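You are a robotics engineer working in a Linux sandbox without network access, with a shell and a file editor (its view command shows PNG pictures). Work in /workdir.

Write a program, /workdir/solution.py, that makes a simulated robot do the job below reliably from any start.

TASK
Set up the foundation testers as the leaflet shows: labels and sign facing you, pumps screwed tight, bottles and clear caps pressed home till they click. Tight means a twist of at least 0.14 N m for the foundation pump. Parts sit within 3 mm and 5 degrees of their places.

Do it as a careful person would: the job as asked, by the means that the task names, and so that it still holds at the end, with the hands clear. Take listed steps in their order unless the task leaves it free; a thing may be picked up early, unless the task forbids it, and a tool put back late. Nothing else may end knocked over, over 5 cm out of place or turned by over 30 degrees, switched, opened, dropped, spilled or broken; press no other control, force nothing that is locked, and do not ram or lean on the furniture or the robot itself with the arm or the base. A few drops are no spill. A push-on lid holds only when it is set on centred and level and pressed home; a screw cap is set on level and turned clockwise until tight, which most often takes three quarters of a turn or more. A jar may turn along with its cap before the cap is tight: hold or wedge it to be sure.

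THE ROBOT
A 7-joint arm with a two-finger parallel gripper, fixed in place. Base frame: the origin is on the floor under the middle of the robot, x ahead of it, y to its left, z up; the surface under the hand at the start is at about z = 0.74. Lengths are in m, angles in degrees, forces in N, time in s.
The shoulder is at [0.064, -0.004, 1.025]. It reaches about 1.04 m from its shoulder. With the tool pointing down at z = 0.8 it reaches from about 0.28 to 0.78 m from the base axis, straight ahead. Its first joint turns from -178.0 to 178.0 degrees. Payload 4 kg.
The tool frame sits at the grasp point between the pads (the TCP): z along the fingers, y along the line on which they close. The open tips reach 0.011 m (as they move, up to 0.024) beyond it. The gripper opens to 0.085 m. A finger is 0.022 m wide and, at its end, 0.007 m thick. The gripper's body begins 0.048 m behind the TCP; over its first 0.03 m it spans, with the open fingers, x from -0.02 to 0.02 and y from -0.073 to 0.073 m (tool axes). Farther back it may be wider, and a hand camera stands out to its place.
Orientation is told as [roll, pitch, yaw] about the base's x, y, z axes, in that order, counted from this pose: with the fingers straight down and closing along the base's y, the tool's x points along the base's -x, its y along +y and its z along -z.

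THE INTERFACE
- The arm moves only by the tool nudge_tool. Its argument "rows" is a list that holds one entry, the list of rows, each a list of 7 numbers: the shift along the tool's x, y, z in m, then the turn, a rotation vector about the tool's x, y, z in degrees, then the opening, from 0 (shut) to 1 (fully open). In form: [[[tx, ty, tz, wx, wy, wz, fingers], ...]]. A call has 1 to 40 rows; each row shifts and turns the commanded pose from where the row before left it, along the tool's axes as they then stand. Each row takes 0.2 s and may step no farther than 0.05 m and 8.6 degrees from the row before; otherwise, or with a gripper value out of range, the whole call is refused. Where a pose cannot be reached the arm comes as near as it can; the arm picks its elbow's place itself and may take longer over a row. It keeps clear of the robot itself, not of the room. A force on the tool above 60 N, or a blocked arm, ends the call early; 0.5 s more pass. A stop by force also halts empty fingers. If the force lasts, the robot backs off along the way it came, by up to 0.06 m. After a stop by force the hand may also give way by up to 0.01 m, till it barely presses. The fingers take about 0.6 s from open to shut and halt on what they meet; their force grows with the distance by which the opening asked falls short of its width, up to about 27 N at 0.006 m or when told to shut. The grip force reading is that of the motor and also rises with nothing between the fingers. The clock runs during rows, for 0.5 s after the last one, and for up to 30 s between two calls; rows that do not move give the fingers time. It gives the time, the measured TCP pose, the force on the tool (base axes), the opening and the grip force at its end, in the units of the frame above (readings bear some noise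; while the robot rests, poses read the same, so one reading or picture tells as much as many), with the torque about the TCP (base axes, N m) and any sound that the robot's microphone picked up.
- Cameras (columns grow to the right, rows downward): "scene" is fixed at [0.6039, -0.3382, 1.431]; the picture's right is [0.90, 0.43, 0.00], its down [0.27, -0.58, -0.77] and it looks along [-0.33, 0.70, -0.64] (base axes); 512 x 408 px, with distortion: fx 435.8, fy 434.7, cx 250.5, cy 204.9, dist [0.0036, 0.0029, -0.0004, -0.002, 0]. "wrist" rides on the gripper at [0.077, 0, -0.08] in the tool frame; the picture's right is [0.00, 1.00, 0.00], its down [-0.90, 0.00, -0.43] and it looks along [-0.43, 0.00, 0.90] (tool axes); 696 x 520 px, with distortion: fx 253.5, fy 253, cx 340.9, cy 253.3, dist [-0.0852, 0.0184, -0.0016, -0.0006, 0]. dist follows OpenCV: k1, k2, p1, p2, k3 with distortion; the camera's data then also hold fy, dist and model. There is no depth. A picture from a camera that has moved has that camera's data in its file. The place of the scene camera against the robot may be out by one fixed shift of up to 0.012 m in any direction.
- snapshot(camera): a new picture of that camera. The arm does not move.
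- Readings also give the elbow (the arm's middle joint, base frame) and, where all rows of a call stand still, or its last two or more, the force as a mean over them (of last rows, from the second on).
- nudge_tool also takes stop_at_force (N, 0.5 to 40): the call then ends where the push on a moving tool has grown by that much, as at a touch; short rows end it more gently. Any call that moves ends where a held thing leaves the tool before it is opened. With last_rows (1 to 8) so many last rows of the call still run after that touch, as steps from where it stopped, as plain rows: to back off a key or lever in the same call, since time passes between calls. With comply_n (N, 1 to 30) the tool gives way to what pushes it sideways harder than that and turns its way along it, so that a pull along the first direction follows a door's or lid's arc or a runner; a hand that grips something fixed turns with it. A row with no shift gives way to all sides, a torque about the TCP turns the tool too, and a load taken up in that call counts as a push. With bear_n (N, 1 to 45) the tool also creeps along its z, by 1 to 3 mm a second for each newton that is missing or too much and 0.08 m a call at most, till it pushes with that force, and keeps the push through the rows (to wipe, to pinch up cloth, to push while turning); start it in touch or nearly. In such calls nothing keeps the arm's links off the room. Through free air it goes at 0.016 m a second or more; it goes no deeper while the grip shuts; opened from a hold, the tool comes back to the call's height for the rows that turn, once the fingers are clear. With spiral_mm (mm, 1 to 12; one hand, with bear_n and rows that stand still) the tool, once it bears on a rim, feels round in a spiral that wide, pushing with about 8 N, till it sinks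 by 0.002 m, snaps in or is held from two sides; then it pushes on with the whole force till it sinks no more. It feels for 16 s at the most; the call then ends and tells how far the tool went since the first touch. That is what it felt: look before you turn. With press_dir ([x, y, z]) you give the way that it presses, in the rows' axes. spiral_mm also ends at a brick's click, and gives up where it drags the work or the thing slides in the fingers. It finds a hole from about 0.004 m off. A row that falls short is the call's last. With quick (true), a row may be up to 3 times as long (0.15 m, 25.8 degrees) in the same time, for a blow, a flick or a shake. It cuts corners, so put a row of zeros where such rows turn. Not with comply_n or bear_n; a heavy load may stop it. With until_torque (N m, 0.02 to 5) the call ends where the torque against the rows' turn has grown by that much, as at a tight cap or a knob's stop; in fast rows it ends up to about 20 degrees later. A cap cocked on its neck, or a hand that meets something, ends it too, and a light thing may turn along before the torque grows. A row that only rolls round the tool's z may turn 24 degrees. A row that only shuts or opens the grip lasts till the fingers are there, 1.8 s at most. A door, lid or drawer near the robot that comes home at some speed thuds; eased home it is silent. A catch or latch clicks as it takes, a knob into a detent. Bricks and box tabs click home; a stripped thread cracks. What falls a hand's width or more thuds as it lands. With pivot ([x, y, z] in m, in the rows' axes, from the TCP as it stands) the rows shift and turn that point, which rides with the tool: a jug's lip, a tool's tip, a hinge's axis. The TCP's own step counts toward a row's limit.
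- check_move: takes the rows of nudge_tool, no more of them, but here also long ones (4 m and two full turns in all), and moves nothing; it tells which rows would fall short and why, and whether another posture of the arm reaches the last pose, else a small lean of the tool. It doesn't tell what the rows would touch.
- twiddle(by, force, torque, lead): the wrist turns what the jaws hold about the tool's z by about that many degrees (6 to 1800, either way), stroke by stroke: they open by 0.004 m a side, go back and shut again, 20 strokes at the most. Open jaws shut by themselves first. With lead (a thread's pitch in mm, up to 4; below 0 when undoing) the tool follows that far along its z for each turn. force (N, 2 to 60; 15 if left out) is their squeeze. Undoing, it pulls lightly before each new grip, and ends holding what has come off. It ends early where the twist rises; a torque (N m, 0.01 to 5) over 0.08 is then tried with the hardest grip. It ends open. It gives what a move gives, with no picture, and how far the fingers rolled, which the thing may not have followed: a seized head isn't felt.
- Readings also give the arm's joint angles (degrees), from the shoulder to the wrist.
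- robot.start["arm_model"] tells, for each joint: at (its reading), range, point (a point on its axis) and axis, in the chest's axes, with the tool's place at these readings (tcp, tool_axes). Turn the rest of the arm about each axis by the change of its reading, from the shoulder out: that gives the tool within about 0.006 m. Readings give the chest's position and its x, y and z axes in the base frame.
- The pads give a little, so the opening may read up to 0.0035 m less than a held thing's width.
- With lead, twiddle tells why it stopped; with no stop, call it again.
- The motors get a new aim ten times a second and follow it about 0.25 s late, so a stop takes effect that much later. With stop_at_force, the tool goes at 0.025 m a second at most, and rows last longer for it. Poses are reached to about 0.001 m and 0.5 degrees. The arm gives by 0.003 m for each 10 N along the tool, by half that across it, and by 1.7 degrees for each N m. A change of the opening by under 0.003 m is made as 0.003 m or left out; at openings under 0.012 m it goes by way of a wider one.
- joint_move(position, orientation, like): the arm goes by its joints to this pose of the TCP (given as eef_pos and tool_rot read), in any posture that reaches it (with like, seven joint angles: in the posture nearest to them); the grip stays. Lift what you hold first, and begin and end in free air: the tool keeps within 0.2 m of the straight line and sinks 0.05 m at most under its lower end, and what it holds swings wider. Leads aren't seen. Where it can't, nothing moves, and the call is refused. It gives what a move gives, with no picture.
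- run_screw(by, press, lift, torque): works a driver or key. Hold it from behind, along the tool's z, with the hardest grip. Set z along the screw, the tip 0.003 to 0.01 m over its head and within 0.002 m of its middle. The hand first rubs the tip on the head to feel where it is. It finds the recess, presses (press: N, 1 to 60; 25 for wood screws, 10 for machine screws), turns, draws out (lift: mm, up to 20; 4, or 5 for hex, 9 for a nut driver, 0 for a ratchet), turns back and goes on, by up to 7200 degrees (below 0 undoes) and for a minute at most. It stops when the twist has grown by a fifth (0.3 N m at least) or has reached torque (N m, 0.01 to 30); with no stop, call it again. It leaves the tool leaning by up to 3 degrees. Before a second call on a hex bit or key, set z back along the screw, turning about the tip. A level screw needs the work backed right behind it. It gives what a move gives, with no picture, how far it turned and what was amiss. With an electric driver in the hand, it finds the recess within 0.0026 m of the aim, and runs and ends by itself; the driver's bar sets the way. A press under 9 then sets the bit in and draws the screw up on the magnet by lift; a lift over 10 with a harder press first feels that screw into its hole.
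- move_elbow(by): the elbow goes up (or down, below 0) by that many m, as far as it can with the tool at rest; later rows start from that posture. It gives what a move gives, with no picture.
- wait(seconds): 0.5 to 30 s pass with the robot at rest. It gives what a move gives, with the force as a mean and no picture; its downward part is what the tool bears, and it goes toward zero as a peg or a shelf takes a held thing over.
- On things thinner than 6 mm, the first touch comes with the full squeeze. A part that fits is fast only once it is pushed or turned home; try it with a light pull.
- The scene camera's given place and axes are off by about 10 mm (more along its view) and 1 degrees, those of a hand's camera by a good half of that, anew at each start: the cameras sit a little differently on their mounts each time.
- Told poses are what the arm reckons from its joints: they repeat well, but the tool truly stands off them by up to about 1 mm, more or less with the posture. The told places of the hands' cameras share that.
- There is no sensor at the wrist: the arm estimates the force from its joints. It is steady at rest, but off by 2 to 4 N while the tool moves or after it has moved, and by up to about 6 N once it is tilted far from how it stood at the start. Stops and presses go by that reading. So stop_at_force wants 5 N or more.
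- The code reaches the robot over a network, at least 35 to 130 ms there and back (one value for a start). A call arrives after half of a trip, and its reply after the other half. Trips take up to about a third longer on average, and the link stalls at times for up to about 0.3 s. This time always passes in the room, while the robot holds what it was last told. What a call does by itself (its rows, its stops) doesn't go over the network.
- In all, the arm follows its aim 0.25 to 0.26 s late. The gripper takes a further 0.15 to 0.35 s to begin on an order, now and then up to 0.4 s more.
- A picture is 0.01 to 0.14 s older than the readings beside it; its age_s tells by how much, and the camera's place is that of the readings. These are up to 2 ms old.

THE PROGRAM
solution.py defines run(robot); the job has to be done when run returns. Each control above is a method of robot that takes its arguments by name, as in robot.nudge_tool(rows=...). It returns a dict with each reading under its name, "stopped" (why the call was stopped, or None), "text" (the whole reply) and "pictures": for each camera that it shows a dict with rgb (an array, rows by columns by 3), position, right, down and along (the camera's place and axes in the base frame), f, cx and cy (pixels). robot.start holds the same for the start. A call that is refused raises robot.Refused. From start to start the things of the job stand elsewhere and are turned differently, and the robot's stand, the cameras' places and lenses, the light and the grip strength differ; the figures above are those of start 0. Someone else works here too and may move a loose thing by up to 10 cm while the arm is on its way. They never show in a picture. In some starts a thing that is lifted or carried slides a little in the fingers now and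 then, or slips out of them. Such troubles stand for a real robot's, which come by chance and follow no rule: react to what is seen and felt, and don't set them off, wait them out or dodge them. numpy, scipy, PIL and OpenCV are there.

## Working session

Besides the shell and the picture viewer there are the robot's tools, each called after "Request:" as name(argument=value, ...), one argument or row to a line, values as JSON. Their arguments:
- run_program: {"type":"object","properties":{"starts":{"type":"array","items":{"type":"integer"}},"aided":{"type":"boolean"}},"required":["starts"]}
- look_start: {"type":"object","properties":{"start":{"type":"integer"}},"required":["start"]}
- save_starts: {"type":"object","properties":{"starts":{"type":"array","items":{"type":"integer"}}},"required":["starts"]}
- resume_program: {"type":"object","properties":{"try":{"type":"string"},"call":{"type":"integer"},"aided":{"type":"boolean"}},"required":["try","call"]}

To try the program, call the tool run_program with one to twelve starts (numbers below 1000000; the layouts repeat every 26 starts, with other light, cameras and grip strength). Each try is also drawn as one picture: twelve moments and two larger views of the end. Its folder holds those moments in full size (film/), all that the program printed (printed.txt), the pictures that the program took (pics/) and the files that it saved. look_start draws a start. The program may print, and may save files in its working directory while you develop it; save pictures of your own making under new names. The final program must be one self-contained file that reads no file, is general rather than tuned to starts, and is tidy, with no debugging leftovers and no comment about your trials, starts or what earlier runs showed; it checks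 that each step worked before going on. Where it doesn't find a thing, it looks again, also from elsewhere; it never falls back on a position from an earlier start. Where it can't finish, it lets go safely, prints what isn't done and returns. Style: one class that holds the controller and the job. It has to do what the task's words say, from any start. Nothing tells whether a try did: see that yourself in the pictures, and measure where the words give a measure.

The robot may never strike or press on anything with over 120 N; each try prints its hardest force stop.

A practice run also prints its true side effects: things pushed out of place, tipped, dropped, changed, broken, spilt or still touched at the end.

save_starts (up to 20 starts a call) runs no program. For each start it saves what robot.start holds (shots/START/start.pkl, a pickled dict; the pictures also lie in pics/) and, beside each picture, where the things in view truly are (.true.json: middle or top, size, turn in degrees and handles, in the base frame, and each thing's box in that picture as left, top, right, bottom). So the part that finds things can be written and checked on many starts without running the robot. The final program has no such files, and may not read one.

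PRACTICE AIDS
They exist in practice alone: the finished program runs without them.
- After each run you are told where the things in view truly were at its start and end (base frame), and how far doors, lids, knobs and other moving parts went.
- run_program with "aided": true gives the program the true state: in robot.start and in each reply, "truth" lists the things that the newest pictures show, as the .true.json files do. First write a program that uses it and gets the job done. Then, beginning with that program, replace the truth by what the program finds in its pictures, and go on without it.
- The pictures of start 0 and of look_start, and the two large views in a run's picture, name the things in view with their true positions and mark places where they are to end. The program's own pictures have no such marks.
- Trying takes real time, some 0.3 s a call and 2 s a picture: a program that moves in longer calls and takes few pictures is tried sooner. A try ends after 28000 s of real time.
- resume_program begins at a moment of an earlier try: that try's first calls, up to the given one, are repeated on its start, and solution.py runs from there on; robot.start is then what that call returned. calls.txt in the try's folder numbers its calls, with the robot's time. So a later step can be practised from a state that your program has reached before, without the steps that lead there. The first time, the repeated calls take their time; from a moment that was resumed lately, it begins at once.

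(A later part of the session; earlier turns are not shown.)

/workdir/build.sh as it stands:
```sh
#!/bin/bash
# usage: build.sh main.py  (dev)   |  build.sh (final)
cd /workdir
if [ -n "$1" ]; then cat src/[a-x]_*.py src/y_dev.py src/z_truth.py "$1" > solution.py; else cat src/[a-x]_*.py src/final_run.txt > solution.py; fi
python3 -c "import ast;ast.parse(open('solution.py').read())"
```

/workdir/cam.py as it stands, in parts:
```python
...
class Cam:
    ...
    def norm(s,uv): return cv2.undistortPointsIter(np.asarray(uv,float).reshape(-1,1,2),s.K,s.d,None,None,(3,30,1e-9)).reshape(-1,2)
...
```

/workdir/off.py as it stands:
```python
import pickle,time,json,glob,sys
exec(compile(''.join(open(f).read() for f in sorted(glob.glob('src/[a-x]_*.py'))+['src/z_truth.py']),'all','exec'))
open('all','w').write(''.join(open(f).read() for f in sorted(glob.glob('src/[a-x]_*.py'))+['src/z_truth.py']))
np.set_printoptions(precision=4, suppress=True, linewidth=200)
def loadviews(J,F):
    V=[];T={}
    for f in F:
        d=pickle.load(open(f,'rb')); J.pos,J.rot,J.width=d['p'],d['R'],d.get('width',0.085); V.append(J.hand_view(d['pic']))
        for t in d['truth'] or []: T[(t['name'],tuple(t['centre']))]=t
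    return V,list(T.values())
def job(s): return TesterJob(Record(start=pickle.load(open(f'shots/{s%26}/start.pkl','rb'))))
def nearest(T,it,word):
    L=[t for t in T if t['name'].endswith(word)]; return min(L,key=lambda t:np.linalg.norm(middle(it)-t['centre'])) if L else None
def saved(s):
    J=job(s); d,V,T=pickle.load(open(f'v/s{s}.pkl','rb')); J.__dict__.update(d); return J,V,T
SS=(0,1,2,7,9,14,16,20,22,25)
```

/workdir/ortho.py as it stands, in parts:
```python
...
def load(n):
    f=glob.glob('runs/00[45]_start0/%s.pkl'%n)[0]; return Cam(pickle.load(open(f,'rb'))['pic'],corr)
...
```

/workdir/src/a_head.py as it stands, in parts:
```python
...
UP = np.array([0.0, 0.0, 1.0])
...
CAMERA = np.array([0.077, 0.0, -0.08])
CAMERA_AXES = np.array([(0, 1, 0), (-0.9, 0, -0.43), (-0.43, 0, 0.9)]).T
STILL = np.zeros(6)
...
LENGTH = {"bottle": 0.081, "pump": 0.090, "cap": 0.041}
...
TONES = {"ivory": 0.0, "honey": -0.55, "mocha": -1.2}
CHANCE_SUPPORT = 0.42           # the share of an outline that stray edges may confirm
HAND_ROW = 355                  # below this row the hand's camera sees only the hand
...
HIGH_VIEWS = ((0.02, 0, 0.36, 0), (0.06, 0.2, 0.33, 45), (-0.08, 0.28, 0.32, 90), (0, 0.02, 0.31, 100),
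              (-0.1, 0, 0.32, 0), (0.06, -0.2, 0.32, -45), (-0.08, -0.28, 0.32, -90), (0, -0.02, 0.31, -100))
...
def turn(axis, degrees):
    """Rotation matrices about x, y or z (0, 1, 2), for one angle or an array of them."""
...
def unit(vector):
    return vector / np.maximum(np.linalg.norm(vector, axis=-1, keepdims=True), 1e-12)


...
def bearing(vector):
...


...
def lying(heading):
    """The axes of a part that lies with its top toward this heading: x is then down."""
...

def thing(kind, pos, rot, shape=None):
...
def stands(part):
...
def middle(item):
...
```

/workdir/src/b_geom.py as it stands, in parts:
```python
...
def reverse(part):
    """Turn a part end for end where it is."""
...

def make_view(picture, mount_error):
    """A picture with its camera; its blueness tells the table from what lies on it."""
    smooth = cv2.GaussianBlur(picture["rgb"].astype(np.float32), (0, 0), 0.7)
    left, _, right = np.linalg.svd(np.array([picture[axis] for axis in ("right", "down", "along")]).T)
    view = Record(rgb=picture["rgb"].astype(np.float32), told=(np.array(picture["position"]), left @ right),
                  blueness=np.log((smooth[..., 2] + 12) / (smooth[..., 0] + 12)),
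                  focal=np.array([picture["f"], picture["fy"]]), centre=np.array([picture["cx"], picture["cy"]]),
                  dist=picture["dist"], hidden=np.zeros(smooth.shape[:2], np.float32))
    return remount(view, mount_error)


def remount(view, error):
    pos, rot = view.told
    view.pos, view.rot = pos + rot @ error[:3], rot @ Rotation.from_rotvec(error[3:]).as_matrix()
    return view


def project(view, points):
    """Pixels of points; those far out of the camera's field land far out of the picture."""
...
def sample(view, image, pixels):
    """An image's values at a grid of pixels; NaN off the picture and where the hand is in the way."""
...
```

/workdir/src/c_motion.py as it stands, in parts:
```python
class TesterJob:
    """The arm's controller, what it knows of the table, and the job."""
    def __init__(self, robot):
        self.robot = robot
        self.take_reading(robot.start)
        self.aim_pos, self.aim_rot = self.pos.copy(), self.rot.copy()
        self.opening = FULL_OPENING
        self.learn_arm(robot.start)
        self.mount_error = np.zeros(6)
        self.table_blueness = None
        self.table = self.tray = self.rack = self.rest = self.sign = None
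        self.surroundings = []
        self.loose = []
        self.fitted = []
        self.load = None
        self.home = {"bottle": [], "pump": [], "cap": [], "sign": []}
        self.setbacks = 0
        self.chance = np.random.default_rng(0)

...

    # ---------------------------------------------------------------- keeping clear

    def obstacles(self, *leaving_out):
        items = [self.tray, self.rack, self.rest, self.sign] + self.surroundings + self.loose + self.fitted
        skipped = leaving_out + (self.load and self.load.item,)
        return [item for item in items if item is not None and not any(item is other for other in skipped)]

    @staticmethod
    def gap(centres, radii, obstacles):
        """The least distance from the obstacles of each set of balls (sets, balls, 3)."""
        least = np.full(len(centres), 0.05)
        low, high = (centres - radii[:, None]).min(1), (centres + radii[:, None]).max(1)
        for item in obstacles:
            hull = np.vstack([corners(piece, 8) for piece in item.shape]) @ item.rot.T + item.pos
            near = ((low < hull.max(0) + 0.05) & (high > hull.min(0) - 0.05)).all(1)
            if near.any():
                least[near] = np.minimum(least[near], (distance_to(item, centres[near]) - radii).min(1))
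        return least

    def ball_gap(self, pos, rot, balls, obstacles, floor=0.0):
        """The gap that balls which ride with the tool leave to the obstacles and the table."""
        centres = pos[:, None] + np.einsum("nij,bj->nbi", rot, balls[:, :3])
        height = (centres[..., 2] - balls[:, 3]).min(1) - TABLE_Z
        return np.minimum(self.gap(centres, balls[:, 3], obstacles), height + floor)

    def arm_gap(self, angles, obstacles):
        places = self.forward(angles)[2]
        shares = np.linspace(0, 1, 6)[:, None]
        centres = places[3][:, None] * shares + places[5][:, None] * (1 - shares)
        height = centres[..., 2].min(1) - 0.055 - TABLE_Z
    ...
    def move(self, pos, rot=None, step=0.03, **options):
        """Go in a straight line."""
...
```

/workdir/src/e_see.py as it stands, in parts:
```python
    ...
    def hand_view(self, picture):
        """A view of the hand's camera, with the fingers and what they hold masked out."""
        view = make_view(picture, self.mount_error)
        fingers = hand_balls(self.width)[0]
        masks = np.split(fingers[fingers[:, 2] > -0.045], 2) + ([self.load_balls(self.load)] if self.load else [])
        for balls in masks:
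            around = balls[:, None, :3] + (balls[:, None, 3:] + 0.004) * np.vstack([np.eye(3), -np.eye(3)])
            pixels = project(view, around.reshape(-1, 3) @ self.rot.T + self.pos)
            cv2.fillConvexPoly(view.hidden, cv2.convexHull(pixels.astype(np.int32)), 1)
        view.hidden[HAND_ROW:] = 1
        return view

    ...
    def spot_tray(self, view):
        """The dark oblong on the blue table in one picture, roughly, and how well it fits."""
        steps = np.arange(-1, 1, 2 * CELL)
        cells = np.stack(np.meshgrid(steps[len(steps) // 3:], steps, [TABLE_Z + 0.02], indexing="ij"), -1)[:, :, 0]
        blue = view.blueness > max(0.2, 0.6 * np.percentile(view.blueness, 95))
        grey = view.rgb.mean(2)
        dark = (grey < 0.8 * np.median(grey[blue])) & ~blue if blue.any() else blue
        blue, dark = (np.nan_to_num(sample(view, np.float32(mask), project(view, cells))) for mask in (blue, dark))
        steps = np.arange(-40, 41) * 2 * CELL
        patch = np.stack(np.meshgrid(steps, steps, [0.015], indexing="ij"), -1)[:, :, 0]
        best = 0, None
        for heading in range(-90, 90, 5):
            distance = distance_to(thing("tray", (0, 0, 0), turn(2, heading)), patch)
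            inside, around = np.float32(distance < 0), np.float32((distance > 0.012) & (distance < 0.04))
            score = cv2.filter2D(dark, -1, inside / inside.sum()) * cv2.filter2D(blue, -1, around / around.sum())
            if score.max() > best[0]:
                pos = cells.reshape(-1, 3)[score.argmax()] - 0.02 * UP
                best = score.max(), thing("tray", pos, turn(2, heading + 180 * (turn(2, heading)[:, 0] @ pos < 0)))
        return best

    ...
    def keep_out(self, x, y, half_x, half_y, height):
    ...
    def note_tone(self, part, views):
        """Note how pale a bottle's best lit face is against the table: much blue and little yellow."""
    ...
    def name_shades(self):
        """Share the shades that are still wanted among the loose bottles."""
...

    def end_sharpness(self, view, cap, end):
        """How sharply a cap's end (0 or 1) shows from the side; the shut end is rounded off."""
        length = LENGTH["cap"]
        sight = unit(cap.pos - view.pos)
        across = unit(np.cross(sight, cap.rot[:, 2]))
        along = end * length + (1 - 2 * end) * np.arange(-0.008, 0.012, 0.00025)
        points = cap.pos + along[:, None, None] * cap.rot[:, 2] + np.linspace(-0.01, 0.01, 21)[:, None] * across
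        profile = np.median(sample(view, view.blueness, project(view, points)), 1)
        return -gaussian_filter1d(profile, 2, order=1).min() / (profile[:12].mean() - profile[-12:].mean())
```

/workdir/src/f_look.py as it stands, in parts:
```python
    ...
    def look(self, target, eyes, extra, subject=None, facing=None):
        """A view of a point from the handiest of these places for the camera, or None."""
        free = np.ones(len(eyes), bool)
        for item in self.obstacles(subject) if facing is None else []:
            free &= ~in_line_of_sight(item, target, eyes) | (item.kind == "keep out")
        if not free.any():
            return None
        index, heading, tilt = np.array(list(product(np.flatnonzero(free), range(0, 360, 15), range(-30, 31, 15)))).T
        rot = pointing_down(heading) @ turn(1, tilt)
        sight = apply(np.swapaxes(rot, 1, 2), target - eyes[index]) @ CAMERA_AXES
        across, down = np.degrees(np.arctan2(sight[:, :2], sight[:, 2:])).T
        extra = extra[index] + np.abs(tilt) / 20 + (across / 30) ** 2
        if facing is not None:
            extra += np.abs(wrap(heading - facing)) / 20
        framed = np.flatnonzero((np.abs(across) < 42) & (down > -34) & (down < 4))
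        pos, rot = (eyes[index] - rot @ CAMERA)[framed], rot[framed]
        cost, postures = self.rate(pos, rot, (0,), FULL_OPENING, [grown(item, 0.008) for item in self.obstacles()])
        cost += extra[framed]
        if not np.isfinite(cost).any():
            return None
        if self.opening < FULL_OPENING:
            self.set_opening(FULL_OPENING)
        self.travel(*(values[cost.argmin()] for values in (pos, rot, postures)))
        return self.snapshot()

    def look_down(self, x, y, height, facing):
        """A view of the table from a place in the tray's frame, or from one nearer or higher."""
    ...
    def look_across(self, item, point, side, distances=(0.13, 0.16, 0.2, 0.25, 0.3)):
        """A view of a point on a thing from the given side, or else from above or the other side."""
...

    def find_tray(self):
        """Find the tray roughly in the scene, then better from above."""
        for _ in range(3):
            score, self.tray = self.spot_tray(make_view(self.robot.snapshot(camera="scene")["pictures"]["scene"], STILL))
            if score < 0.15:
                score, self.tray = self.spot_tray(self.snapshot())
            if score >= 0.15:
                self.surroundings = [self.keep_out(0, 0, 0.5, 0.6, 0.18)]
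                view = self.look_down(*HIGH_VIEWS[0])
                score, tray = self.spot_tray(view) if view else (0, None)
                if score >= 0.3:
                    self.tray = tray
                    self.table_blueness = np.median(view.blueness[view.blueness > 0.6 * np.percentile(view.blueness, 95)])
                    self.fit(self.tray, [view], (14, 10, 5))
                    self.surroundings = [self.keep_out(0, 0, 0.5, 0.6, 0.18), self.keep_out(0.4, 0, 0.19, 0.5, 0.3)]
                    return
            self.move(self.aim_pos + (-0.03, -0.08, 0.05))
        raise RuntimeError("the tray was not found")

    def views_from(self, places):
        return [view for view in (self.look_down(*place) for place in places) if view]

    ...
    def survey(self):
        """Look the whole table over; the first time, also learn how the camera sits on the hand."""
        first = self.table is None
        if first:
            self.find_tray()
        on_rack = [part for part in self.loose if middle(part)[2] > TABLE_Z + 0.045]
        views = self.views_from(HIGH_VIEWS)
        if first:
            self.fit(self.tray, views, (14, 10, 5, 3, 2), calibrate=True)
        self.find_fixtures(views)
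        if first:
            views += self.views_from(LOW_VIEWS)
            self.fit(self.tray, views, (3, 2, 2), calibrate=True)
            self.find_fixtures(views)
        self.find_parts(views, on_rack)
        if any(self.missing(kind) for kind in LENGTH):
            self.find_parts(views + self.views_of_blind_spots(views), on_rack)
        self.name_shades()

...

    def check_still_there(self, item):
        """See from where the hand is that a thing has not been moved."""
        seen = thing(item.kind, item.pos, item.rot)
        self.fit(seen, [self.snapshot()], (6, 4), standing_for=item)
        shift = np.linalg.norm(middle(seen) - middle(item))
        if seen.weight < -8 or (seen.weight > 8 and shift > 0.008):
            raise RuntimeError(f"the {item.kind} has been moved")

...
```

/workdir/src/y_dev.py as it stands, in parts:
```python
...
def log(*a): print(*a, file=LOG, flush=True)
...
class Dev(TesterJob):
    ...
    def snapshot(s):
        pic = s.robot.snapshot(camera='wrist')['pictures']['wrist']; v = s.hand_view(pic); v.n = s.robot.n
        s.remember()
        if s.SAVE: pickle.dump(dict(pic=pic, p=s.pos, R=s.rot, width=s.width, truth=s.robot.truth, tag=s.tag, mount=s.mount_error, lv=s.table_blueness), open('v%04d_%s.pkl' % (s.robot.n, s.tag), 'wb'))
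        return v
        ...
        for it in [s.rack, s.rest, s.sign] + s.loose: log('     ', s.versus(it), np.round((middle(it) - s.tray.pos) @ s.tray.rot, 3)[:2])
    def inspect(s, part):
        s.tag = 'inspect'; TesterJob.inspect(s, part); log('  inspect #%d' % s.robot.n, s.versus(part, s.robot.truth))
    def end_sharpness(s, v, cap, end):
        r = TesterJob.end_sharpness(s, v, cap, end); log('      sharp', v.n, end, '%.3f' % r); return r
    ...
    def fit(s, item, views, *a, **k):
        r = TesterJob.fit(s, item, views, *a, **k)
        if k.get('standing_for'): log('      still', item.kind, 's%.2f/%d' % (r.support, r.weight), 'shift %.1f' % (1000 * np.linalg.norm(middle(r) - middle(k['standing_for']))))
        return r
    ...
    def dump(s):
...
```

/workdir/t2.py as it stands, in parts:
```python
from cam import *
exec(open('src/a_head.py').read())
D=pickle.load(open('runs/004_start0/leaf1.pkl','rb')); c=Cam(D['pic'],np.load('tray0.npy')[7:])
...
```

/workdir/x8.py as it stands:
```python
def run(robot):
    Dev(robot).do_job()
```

View /workdir/v/a.png

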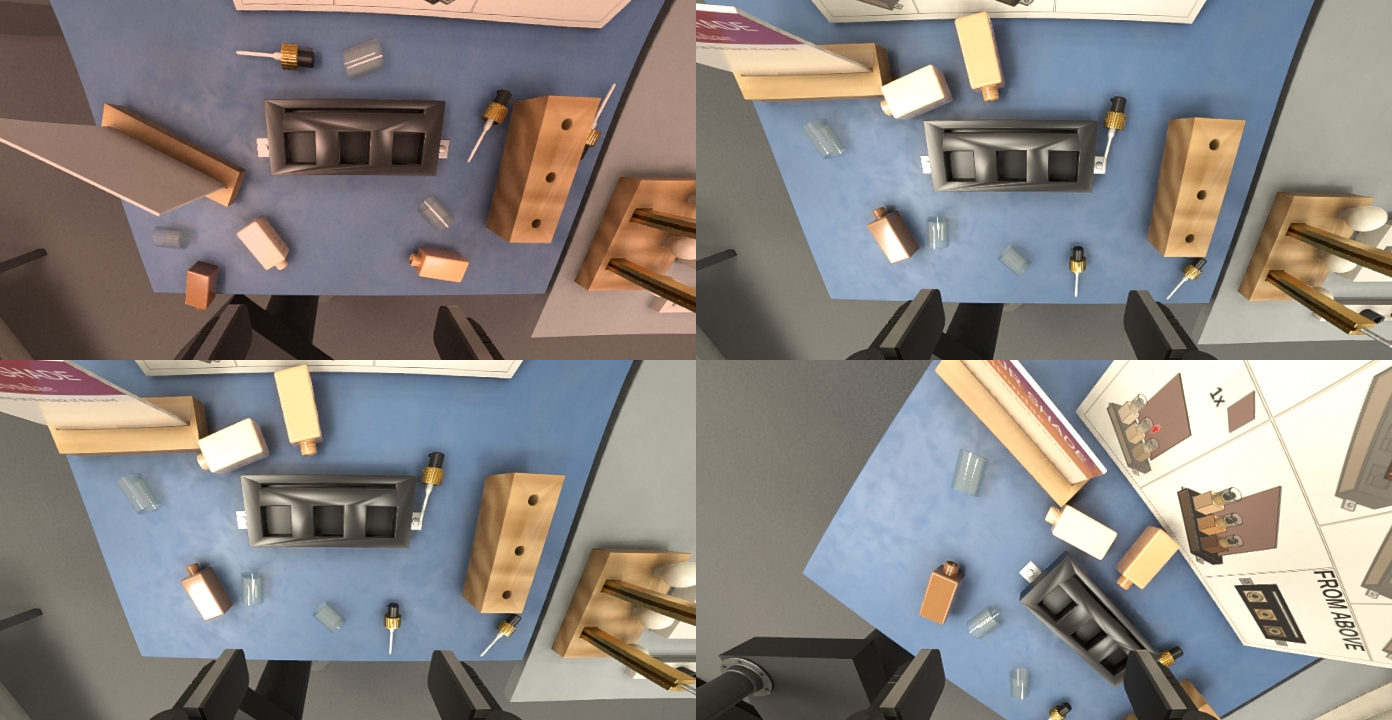

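```bash
cd /workdir && python3 - <<'E'
import re
s=open('src/b_geom.py').read()
a=s.index('def make_view'); b=s.index('def remount')
s=s[:a]+'''def blueness(rgb):
    smooth = cv2.GaussianBlur(rgb, (0, 0), 0.7)
    return np.log((smooth[..., 2] + 12) / (smooth[..., 0] + 12))


def make_view(picture, mount_error, red_gain=None):
    """A picture with its camera; its blueness tells the table from what lies on it.

    Without a red gain, the colour cast is taken from the table, the bluest thing in sight.
    """
    rgb = picture["rgb"].astype(np.float32)
    if red_gain is None:
        raw = blueness(rgb)
        red_gain = np.exp(1.1 * (np.median(raw[raw > np.percentile(raw, 96) - 0.12]) - TABLE_BLUENESS))
    rgb[..., 0] *= red_gain
    left, _, right = np.linalg.svd(np.array([picture[axis] for axis in ("right", "down", "along")]).T)
    view = Record(rgb=rgb, red_gain=red_gain, blueness=blueness(rgb), hidden=np.zeros(rgb.shape[:2], np.float32),
                  told=(np.array(picture["position"]), left @ right), dist=picture["dist"],
                  focal=np.array([picture["f"], picture["fy"]]), centre=np.array([picture["cx"], picture["cy"]]))
    return remount(view, mount_error)


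'''+s[b:]
open('src/b_geom.py','w').write(s)
s=open('src/a_head.py').read().replace('TONES =','TABLE_BLUENESS = 0.35\nTONES =');open('src/a_head.py','w').write(s)
s=open('src/c_motion.py').read().replace('self.table_blueness = None','self.red_gain = None');open('src/c_motion.py','w').write(s)
s=open('src/e_see.py').read().replace('self.table_blueness','TABLE_BLUENESS').replace('make_view(picture, self.mount_error)','make_view(picture, self.mount_error, self.red_gain)').replace('view.blueness > max(0.2, 0.6 * np.percentile(view.blueness, 95))','view.blueness > 0.6 * TABLE_BLUENESS');open('src/e_see.py','w').write(s)
s=open('src/f_look.py').read().replace('self.table_blueness = np.median(view.blueness[view.blueness > 0.6 * np.percentile(view.blueness, 95)])','self.red_gain = view.red_gain');open('src/f_look.py','w').write(s)
s=open('src/y_dev.py').read().replace('lv=s.table_blueness','gain=s.red_gain').replace('s.table_blueness','s.red_gain').replace("lv %.2f","gain %.2f");open('src/y_dev.py','w').write(s)
E
cat > t10.py <<'E'
from off import *
for s in range(26):
    J=job(s); P=J.reply['pictures']; T=json.load(open(f'shots/{s}/pics/000_scene.true.json'))['things']; rk=[t for t in T if t['name']=='pump rack']
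    o=''
    for c in ('scene','wrist'):
        v=make_view(P[c],STILL) if c=='scene' else J.hand_view(P[c]); sc,tr=J.spot_tray(v)
        e=np.linalg.norm((tr.pos-rk[0]['centre']-turn(2,rk[0]['yaw']+90.)@[0.036,0.2355,0])[:2]) if rk and tr else -1
        o+=' %s g%.2f s%.2f e%.0f'%(c[0],v.red_gain,sc,e*1000)
    print(s,o,end=' |' if s%2==0 else '\n')
for s in (48,28):
    J=job(s); F=sorted(glob.glob(f'runs/022_start{s}/v*.pkl')); V,T=loadviews(J,F[:1]); sc,J.tray=J.spot_tray(V[0]); J.red_gain=V[0].red_gain; print(sc,J.red_gain,J.tray.pos,bearing(J.tray.rot[:,0]))
    J.fit(J.tray,V,(14,10,5)); print(J.tray.pos,bearing(J.tray.rot[:,0]),J.tray.support)
    if s==28:
        V,T=loadviews(J,F[1:9])
        for r in (14,10,5,3,2): J.fit(J.tray,V,(r,),calibrate=True); print(J.tray.pos,bearing(J.tray.rot[:,0]),J.tray.support,J.mount_error)
E
python3 t10.py
```

```text
0  s g0.99 s0.86 e27 w g0.95 s0.95 e4 |1  s g1.04 s0.78 e-1000 w g1.00 s0.86 e-1000
2  s g1.05 s0.74 e24 w g1.04 s0.79 e11 |3  s g1.01 s0.72 e-1000 w g0.95 s0.46 e-1000
4  s g1.10 s0.84 e-1000 w g1.06 s0.38 e-1000 |5  s g1.22 s0.83 e-1000 w g1.15 s0.49 e-1000
6  s g1.11 s0.84 e11 w g1.08 s0.79 e4 |7  s g1.08 s0.69 e-1000 w g0.98 s0.38 e-1000
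8  s g1.18 s0.81 e-1000 w g1.17 s0.47 e-1000 |9  s g1.02 s0.79 e-1000 w g0.94 s0.44 e-1000
10  s g1.02 s0.87 e-1000 w g1.01 s0.92 e-1000 |11  s g1.06 s0.69 e-1000 w g1.09 s0.38 e-1000
12  s g0.96 s0.80 e-1000 w g0.95 s0.38 e-1000 |13  s g1.15 s0.82 e34 w g1.11 s0.79 e10
14  s g1.07 s0.78 e32 w g1.06 s0.81 e10 |15  s g1.14 s0.84 e9 w g1.12 s0.82 e8
16  s g1.08 s0.66 e65 w g1.04 s0.82 e3 |17  s g0.97 s0.73 e6 w g1.03 s0.87 e15
18  s g1.07 s0.81 e21 w g0.98 s0.38 e350 |19  s g0.87 s0.84 e45 w g0.93 s0.90 e6
20  s g0.95 s0.70 e33 w g1.01 s0.83 e17 |21  s g1.08 s0.83 e-1000 w g0.98 s0.37 e-1000
22  s g1.03 s0.84 e-1000 w g1.02 s0.38 e-1000 |23  s g1.10 s0.67 e-1000 w g1.13 s0.37 e-1000
24  s g1.03 s0.76 e-1000 w g1.11 s0.38 e-1000 |25  s g1.12 s0.69 e-1000 w g0.95 s0.83 e-1000
0.80911875 0.75979835 [0.52  0.248 0.74 ] 50.0
[0.5175 0.2531 0.74  ] 44.73534678464912 0.981651376146789
0.5684038 0.9355166 [0.564 0.292 0.74 ] 40.0
[0.5559 0.2957 0.74  ] 44.595061084743236 0.9724770642201835
[0.5517 0.2904 0.74  ] 45.010204728027034 0.876993166287016 [ 0.0008  0.0044 -0.0013 -0.0078  0.0034 -0.0076]
[0.5515 0.2904 0.74  ] 45.02430467518434 0.9527027027027027 [ 0.0006  0.0058 -0.0014 -0.0044  0.0038 -0.0072]
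[0.5515 0.2905 0.74  ] 45.016429302606674 0.9659574468085106 [ 0.0005  0.0062 -0.0014 -0.0033  0.0041 -0.007 ]
[0.5515 0.2905 0.74  ] 45.01376597594645 0.9663865546218487 [ 0.0006  0.0062 -0.0015 -0.0034  0.0039 -0.007 ]
[0.5515 0.2905 0.74  ] 45.01542476222987 0.9663865546218487 [ 0.0006  0.0062 -0.0015 -0.0034  0.0039 -0.007 ]
```

```bash
cd /workdir && python3 - <<'E'
s=open('src/f_look.py').read()
a=s.index('    def find_tray'); b=s.index('    def views_from')
s=s[:a]+'''    def find_tray(self):
        """Find the tray roughly in the scene or from where the hand is, then better from above."""
        for _ in range(3):
            self.red_gain, self.mount_error = None, np.zeros(6)
            scene = make_view(self.robot.snapshot(camera="scene")["pictures"]["scene"], np.zeros(6))
            score, self.tray = max(self.spot_tray(scene), self.spot_tray(self.snapshot()), key=lambda spot: spot[0])
            if score > 0.4:
                self.surroundings = [self.keep_out(0, 0, 0.5, 0.6, 0.18)]
                view = self.look_down(*HIGH_VIEWS[0])
                score, self.tray = self.spot_tray(view) if view else (0, None)
                if score > 0.4 and self.fit(self.tray, [view], (14, 14, 10, 5)).support > 0.7:
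                    self.red_gain = view.red_gain
                    self.surroundings = [self.keep_out(0, 0, 0.5, 0.6, 0.18), self.keep_out(0.4, 0, 0.19, 0.5, 0.3)]
                    return
            self.move(self.aim_pos + (-0.03, -0.06, 0.04))
        raise RuntimeError("the tray was not found")

'''+s[b:]
s=s.replace('''            self.fit(self.tray, views, (14, 10, 5, 3, 2), calibrate=True)
''','''            if self.fit(self.tray, views, (14, 10, 5, 3, 2), calibrate=True).support < 0.7:
                raise RuntimeError("the views of the tray do not agree")
''')
open('src/f_look.py','w').write(s)
E
cat > t11.py <<'E'
from off import *
import re
D=[]
for r in sorted(glob.glob('runs/0[2-9][0-9]_start*/log.txt')):
    d=r[:-8]; L=open(r).read(); S=sorted(glob.glob(d+'/state*.pkl'))
    if not S: continue
    J=job(0); J.__dict__.update(pickle.load(open(S[-1],'rb')))
    if J.red_gain is None: J.red_gain=np.exp(1.1*(J.table_blueness-0.35))
    for n1,n0 in re.findall(r'sharp (\d+) 1 .*\n *sharp (\d+) 0',L):
        V,T=loadviews(J,[glob.glob(d+'/v%04d_*'%int(n))[0] for n in (n0,n1)])
        C=[t for t in T if t['name'].endswith('cap') and t['tilt']>80]
        t=min(C,key=lambda t:np.linalg.norm((V[0].pos+V[1].pos)[:2]/2-t['centre'][:2]))
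        best=None
        for h in (0,90):
            R=lying(t['yaw']+180.+h); cap=thing('cap',np.array(t['centre'])-R[:,2]*0.0205,R); J.loose=[]; J.fit(cap,V,(3,2))
            if best is None or cap.weight>best[0].weight: best=cap,h
        if best[1]: continue
        cap=best[0]; V.sort(key=lambda v:(v.pos-cap.pos)@cap.rot[:,2]); D.append((d[-10:],cap,V))
pickle.dump(D,open('v/caps.pkl','wb')); print(len(D))
rows=[]
for d,cap,V in D:
    ims=[]
    for v in V:
        c=middle(cap); sight=unit(c-v.pos); e1=cap.rot[:,2]; e2=unit(np.cross(sight,e1))
        P=c+np.linspace(-0.03,0.03,150)[None,:,None]*e1+np.linspace(-0.022,0.022,110)[:,None,None]*e2
        im=cv2.remap(v.rgb,project(v,P).astype(np.float32),None,cv2.INTER_CUBIC); ims.append(np.clip((im-im.mean())*2+128,0,255).astype(np.uint8)[...,::-1])
    rows.append(np.hstack(ims+[np.zeros((110,10,3),np.uint8)]))
while len(rows)%4: rows.append(0*rows[0])
cv2.imwrite('v/a.png',np.vstack([np.hstack(rows[i:i+4]) for i in range(0,len(rows),4)]))
E
python3 t11.py
```

```text
17
```

View /workdir/v/a.png

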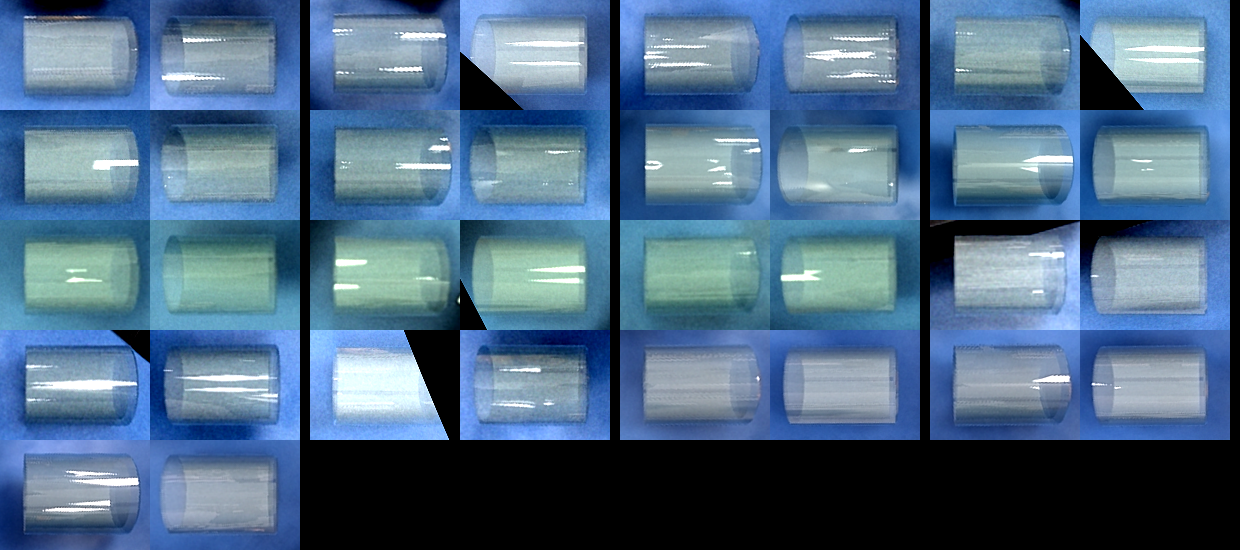

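```bash
cd /workdir && cat > t12.py <<'E'
from off import *
D=pickle.load(open('v/caps.pkl','rb'))
im=np.full((600,1200,3),255,np.uint8)
def prof(view,cap,end,img):
    sight=unit(cap.pos-view.pos); across=unit(np.cross(sight,cap.rot[:,2]))
    along=end*0.041+(1-2*end)*np.arange(-0.008,0.012,0.00025)
    P=cap.pos+along[:,None,None]*cap.rot[:,2]+np.linspace(-0.011,0.011,45)[:,None]*across
    return np.sort(sample(view,img,project(view,P)),1)[:,8:-12].mean(1)
for d,cap,V in D:
    for end,v in enumerate(V):
        for k,img in enumerate((np.log((v.rgb[...,2]+12)/(v.rgb[...,0]+12)),np.log((v.rgb[...,2]+12)/(v.rgb[...,1]+12)))):
            p=prof(v,cap,end,img)
            if np.isnan(p).any(): continue
            p=(p[:12].mean()-p)/(p[:12].mean()-p[-24:].mean()); x0=np.argmax(gaussian_filter1d(p,2,order=1))
            pts=np.c_[(np.arange(80)-x0+40)*7+600*k,250-p*180+300*end].astype(np.int32); cv2.polylines(im,[pts],False,(255*end,0,255-255*end),1,cv2.LINE_AA)
cv2.imwrite('v/a.png',im)
E
python3 t12.py
```

```text
(no output)
```

View /workdir/v/a.png

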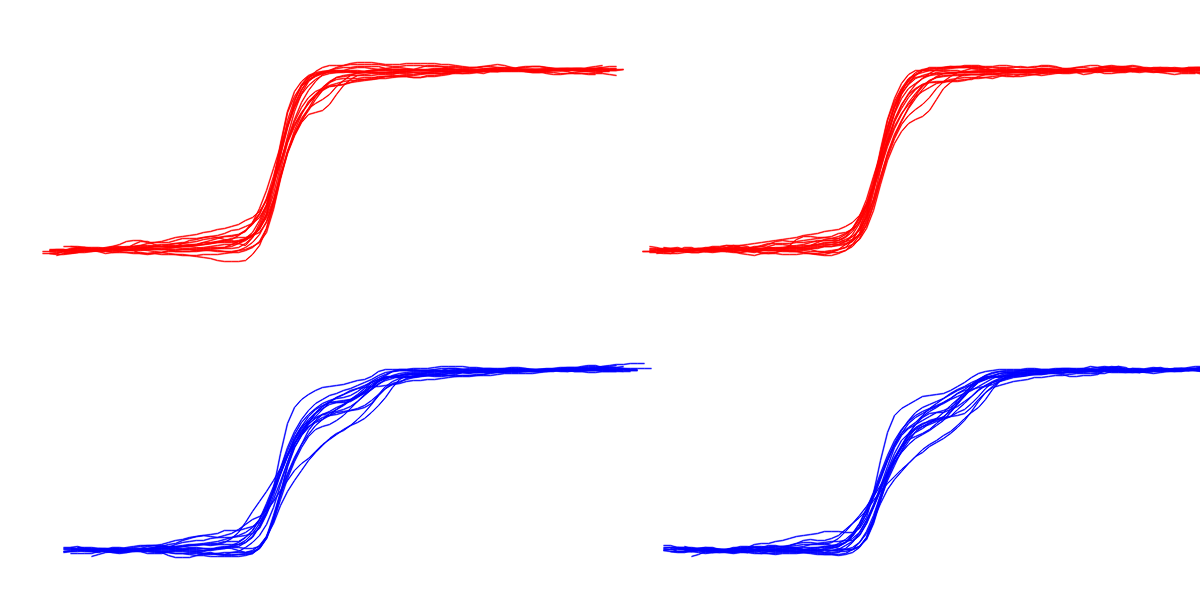

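```bash
cd /workdir && python3 - <<'E'
s=open('src/e_see.py').read()
a=s.index('    def end_sharpness')
s=s[:a]+'''    @staticmethod
    def end_fullness(view, cap, end):
        """How full a cap's tint is just inside an end (0 or 1) seen edge on; at the shut end it is fainter."""
        across = unit(np.cross(cap.pos - view.pos, cap.rot[:, 2]))
        along = end * LENGTH["cap"] + (1 - 2 * end) * np.arange(-0.007, 0.011, 0.00025)
        points = cap.pos + along[:, None, None] * cap.rot[:, 2] + np.linspace(-0.011, 0.011, 45)[:, None] * across
        tint = np.log(sample(view, view.rgb, project(view, points)) + 12) @ (1, 1, -2)
        profile = np.sort(tint, 1)[:, 12:-8].mean(1)
        outside, inside = profile[:12].mean(), profile[-16:].mean()
        if not inside - outside > 0.05:
            return np.nan
        profile = (profile - outside) / (inside - outside)
        edge = np.flatnonzero(profile[:-14] < 0.3)[-1]
        return profile[edge + 8:edge + 14].mean()
'''
open('src/e_see.py','w').write(s)
E
cat > t13.py <<'E'
from off import *
for d,cap,V in pickle.load(open('v/caps.pkl','rb')):
    f=[TesterJob.end_fullness(v,cap,e) for e,v in enumerate(V)]
    print(d,np.round(f,2),'%.2f'%(f[0]-f[1]),[round(1000*((v.pos-cap.pos)@cap.rot[:,2]-0.041*e)) for e,v in enumerate(V)],[round(1000*np.linalg.norm(v.pos-middle(cap))) for v in V])
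E
python3 t13.py
```

```text
21_start26 [0.93 0.78] 0.16 [4, -3] [134, 133]
21_start26 [1.02 0.9 ] 0.12 [4, 0] [134, 130]
21_start26 [0.93 0.81] 0.12 [3, -6] [132, 133]
21_start35 [1.   0.82] 0.18 [-1, -2] [128, 125]
21_start35 [1.  0.8] 0.19 [1, 1] [126, 127]
21_start35 [0.98 0.81] 0.17 [-3, 1] [127, 126]
22_start27 [0.98 0.86] 0.13 [1, 6] [120, 123]
22_start27 [0.94 0.7 ] 0.24 [-7, -7] [123, 122]
22_start40 [0.98 0.82] 0.16 [-3, -4] [142, 143]
22_start40 [1.   0.83] 0.17 [-6, -4] [143, 142]
22_start40 [0.92 0.86] 0.06 [-4, -2] [142, 143]
22_start42 [1.   0.83] 0.18 [3, 1] [161, 135]
22_start42 [1.   0.66] 0.34 [-1, -9] [162, 131]
22_start42 [0.91 0.74] 0.17 [-8, -7] [135, 131]
22_start51 [0.96 0.76] 0.20 [-6, -5] [141, 139]
22_start51 [0.97 0.76] 0.21 [-6, -4] [140, 139]
22_start51 [0.94 0.84] 0.10 [-5, 4] [140, 139]
```

```bash
cd /workdir && python3 - <<'E'
s=open('src/f_look.py').read()
s=s.replace('(eyes[index] - rot @ CAMERA)[framed]','(eyes[index] - rot @ (CAMERA + CAMERA_AXES @ self.mount_error[:3]))[framed]')
a=s.index('    def inspect'); b=s.index('    def check_still_there')
s=s[:a]+'''    def end_views(self, part, sense):
        """A close view across each end of a part, from opposite sides."""
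        side = sense * np.cross(part.rot[:, 0 if stands(part) else 2], UP)
        return [self.look_across(part, part.pos + end * LENGTH[part.kind] * part.rot[:, 2], side * (1 - 2 * end))
                for end in (0, 1)]

    def inspect(self, part):
        """Look at a loose part from near by, to settle how it lies and which end is which."""
        views = self.end_views(part, 1)
        seen = [view for view in views if view]
        options = [thing(part.kind, part.pos, part.rot) for _ in range(1 + (part.kind != "cap" and not stands(part)))]
        for option in options[1:]:
            reverse(option)
        if seen:
            best = max((self.fit(option, seen, (12, 8, 5, 3), standing_for=part) for option in options),
                       key=lambda option: option.weight)
            if best.weight < 0 or np.linalg.norm(middle(best) - middle(part)) > 0.012:
                raise RuntimeError(f"the {part.kind} is not where it was seen")
            part.pos, part.rot = best.pos, best.rot
        self.note_tone(part, seen)
        self.name_shades()
        if part.kind == "cap" and not stands(part) and not part.way_known:
            self.find_open_end(part, views)

    def find_open_end(self, cap, views):
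        """Turn a lying cap's frame so that its z runs from the open end to the shut one."""
        lead = 0
        for sense in (-1, 1, 0):
            fullness = [self.end_fullness(view, cap, end) if view else np.nan for end, view in enumerate(views)]
            lead += np.nansum((np.array(fullness) - END_FULLNESS) * (1, -1))
            if abs(lead) > 0.1 or not sense:
                break
            views = self.end_views(cap, sense)
        if lead < 0:
            reverse(cap)
        cap.way_known = True

'''+s[b:]
open('src/f_look.py','w').write(s)
s=open('src/a_head.py').read().replace('CHANCE_SUPPORT =','END_FULLNESS = 0.89             # halfway between the tints at a cap\'s open and shut ends\nCHANCE_SUPPORT =');open('src/a_head.py','w').write(s)
s=open('src/y_dev.py').read().replace('end_sharpness(s, v','end_fullness(s, v').replace('TesterJob.end_fullness(s, v','TesterJob.end_fullness(v').replace("if k.get('standing_for'):","if k.get('standing_for') and s.tag != 'inspect':");open('src/y_dev.py','w').write(s)
E
./build.sh x8.py
```

```text
(no output)
```

Request:
run_program(
  starts=[26,27,32],
  aided=true,
)

```text
start 26: the program ran to its end; ended at 1822 s after 711 calls; force stops 0; side effects: none; picture: runs/023_start26/film.png
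truly, at the start (base frame, m): tester sign middle [0.312, 0.602, 0.824], turned -45.0 degrees; square ivory bottle middle [0.203, 0.49, 0.758], turned -69.0 degrees; foundation pump middle [0.501, 0.054, 0.753], turned -84.0 degrees; clear pump cap middle [0.331, 0.258, 0.756], turned 110.0 degrees; square honey bottle middle [0.232, 0.346, 0.758], turned 57.0 degrees; foundation pump middle [0.367, 0.296, 0.753], turned 13.0 degrees; clear pump cap middle [0.108, 0.41, 0.756], turned -159.0 degrees; square mocha bottle middle [0.376, 0.172, 0.758], turned -132.0 degrees; foundation pump middle [0.605, 0.109, 0.753], turned -54.0 degrees; clear pump cap middle [0.545, 0.274, 0.756], turned -104.0 degrees; grooved post middle [0.589, -0.057, 0.834], turned -45.0 degrees; grooved post middle [0.646, -0.001, 0.834], turned -45.0 degrees; globe bulb middle [0.617, -0.122, 0.782], turned -45.0 degrees; globe bulb middle [0.664, -0.076, 0.782], turned -45.0 degrees; bulb and post rack middle [0.643, -0.054, 0.755], turned -45.0 degrees; pump rack middle [0.552, 0.17, 0.771], turned -45.0 degrees
truly, at the end (base frame, m): tester sign middle [0.431, 0.382, 0.83], turned -45.0 degrees; square ivory bottle middle [0.683, 0.094, 0.758], turned 131.0 degrees; foundation pump middle [0.45, 0.307, 0.807], turned -15.0 degrees; clear pump cap middle [0.45, 0.307, 0.837], turned 136.0 degrees; square honey bottle middle [0.403, 0.354, 0.79], turned -45.0 degrees; foundation pump middle [0.403, 0.354, 0.808], turned 74.0 degrees; clear pump cap middle [0.403, 0.354, 0.839], turned 153.0 degrees; square mocha bottle middle [0.45, 0.307, 0.789], turned -44.0 degrees; clear pump cap middle [0.421, 0.156, 0.756], turned 10.0 degrees; leaflet middle [0.593, 0.538, 0.873], turned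 -44.0 degrees; pump rack middle [0.552, 0.17, 0.771], turned -45.0 degrees; sign rest middle [0.311, 0.6, 0.753], turned -45.0 degrees
Setback: the fingers met something on their way to the bottle.
Setback: no loose bottle was found.
Setback: the bottle is not where it was seen.
Setback: the bottle is not where it was seen.
Setback: no grip was found on the bottle.
Setback: the fingers did not get the bottle.
Setback: the bottle is not where it was seen.
Setback: the pump is not where it was seen.
Not done: the ivory bottle, the ivory pump, the ivory cap.

start 27: the program ran to its end; ended at 1820 s after 682 calls; force stops 0; side effects: none; picture: runs/023_start27/film.png
truly, at the start (base frame, m): tester sign middle [0.544, 0.005, 0.824], turned -89.0 degrees; square ivory bottle middle [0.604, -0.177, 0.758], turned -133.0 degrees; foundation pump middle [0.543, -0.371, 0.753], turned -98.0 degrees; clear pump cap middle [0.423, -0.341, 0.756], turned -168.0 degrees; square honey bottle middle [0.378, -0.156, 0.758], turned 162.0 degrees; foundation pump middle [0.318, -0.304, 0.753], turned -114.0 degrees; clear pump cap middle [0.309, -0.226, 0.756], turned -78.0 degrees; square mocha bottle middle [0.376, -0.037, 0.758], turned -114.0 degrees; foundation pump middle [0.586, -0.393, 0.753], turned -63.0 degrees; clear pump cap middle [0.329, -0.428, 0.756], turned 4.0 degrees; sign rest middle [0.543, 0.005, 0.753], turned -89.0 degrees; leaflet middle [0.744, -0.235, 0.873], turned -90.0 degrees
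truly, at the end (base frame, m): tester sign middle [0.529, -0.235, 0.83], turned -90.0 degrees; square ivory bottle middle [0.485, -0.169, 0.79], turned -90.0 degrees; foundation pump middle [0.485, -0.235, 0.807], turned -90.0 degrees; clear pump cap middle [0.485, -0.301, 0.837], turned 180.0 degrees; square honey bottle middle [0.485, -0.235, 0.789], turned -90.0 degrees; foundation pump middle [0.485, -0.169, 0.808], turned -91.0 degrees; clear pump cap middle [0.485, -0.169, 0.839], turned 79.0 degrees; square mocha bottle middle [0.485, -0.301, 0.789], turned -90.0 degrees; foundation pump middle [0.485, -0.301, 0.807], turned 120.0 degrees; clear pump cap middle [0.485, -0.235, 0.837], turned 147.0 degrees; leaflet middle [0.744, -0.235, 0.873], turned -90.0 degrees; sign rest middle [0.542, 0.005, 0.753], turned -89.0 degrees; pump rack middle [0.437, -0.478, 0.771], turned -85.0 degrees
Setback: the pump met something before it was down.
Setback: the pump is not where it was seen.
Setback: the cap did not click on.
The testers are set up.

start 32: the program ran to its end; ended at 1380 s after 654 calls; force stops 0; side effects: none; picture: runs/023_start32/film.png
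truly, at the start (base frame, m): tester sign middle [0.446, 0.596, 0.824], turned -45.0 degrees; square ivory bottle middle [0.478, 0.243, 0.758], turned -56.0 degrees; foundation pump middle [0.564, 0.155, 0.753], turned -34.0 degrees; clear pump cap middle [0.474, 0.466, 0.756], turned -53.0 degrees; square honey bottle middle [0.56, 0.477, 0.758], turned 43.0 degrees; foundation pump middle [0.408, 0.195, 0.753], turned -131.0 degrees; clear pump cap middle [0.613, 0.05, 0.756], turned 177.0 degrees; square mocha bottle middle [0.32, 0.45, 0.758], turned 33.0 degrees; foundation pump middle [0.745, 0.286, 0.753], turned 61.0 degrees; clear pump cap middle [0.668, 0.236, 0.756], turned -95.0 degrees; grooved post middle [0.73, -0.057, 0.834], turned -45.0 degrees; globe bulb middle [0.759, -0.122, 0.782], turned -45.0 degrees; grooved post middle [0.787, -0.001, 0.834], turned -45.0 degrees; pump rack middle [0.693, 0.17, 0.771], turned -45.0 degrees
truly, at the end (base frame, m): tester sign middle [0.571, 0.386, 0.84], turned -45.0 degrees; square ivory bottle middle [0.425, 0.471, 0.758], turned 37.0 degrees; foundation pump middle [0.564, 0.155, 0.753], turned -34.0 degrees; clear pump cap middle [0.414, 0.524, 0.756], turned -129.0 degrees; square honey bottle middle [0.732, 0.209, 0.842], turned -120.0 degrees; foundation pump middle [0.694, 0.171, 0.793], turned -150.0 degrees; clear pump cap middle [0.613, 0.05, 0.756], turned 177.0 degrees; square mocha bottle middle [0.591, 0.307, 0.789], turned -45.0 degrees; foundation pump middle [0.745, 0.286, 0.753], turned 61.0 degrees; clear pump cap middle [0.668, 0.236, 0.756], turned -95.0 degrees; leaflet middle [0.725, 0.553, 0.873], turned -45.0 degrees; pump rack middle [0.693, 0.17, 0.771], turned -45.0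 degrees; sign rest middle [0.437, 0.586, 0.753], turned -50.0 degrees
Setback: the hand cannot bring the bottle to its place.
Setback: the hand cannot bring the bottle to its place.
Setback: the hand cannot bring the bottle to its place.
Setback: the hand cannot bring the bottle to its place.
Setback: the hand cannot bring the bottle to its place.
Setback: the hand cannot bring the bottle to its place.
Setback: the pump is not where it was seen.
Setback: the dip tube missed the bottle's neck.
Setback: the dip tube missed the bottle's neck.
Setback: the dip tube missed the bottle's neck.
Setback: the dip tube missed the bottle's neck.
Setback: the dip tube missed the bottle's neck.
Setback: the sign did not go into its slot.
Not done: the honey bottle, the ivory pump, the honey pump, the mocha pump, the ivory cap, the honey cap, the mocha cap.
```

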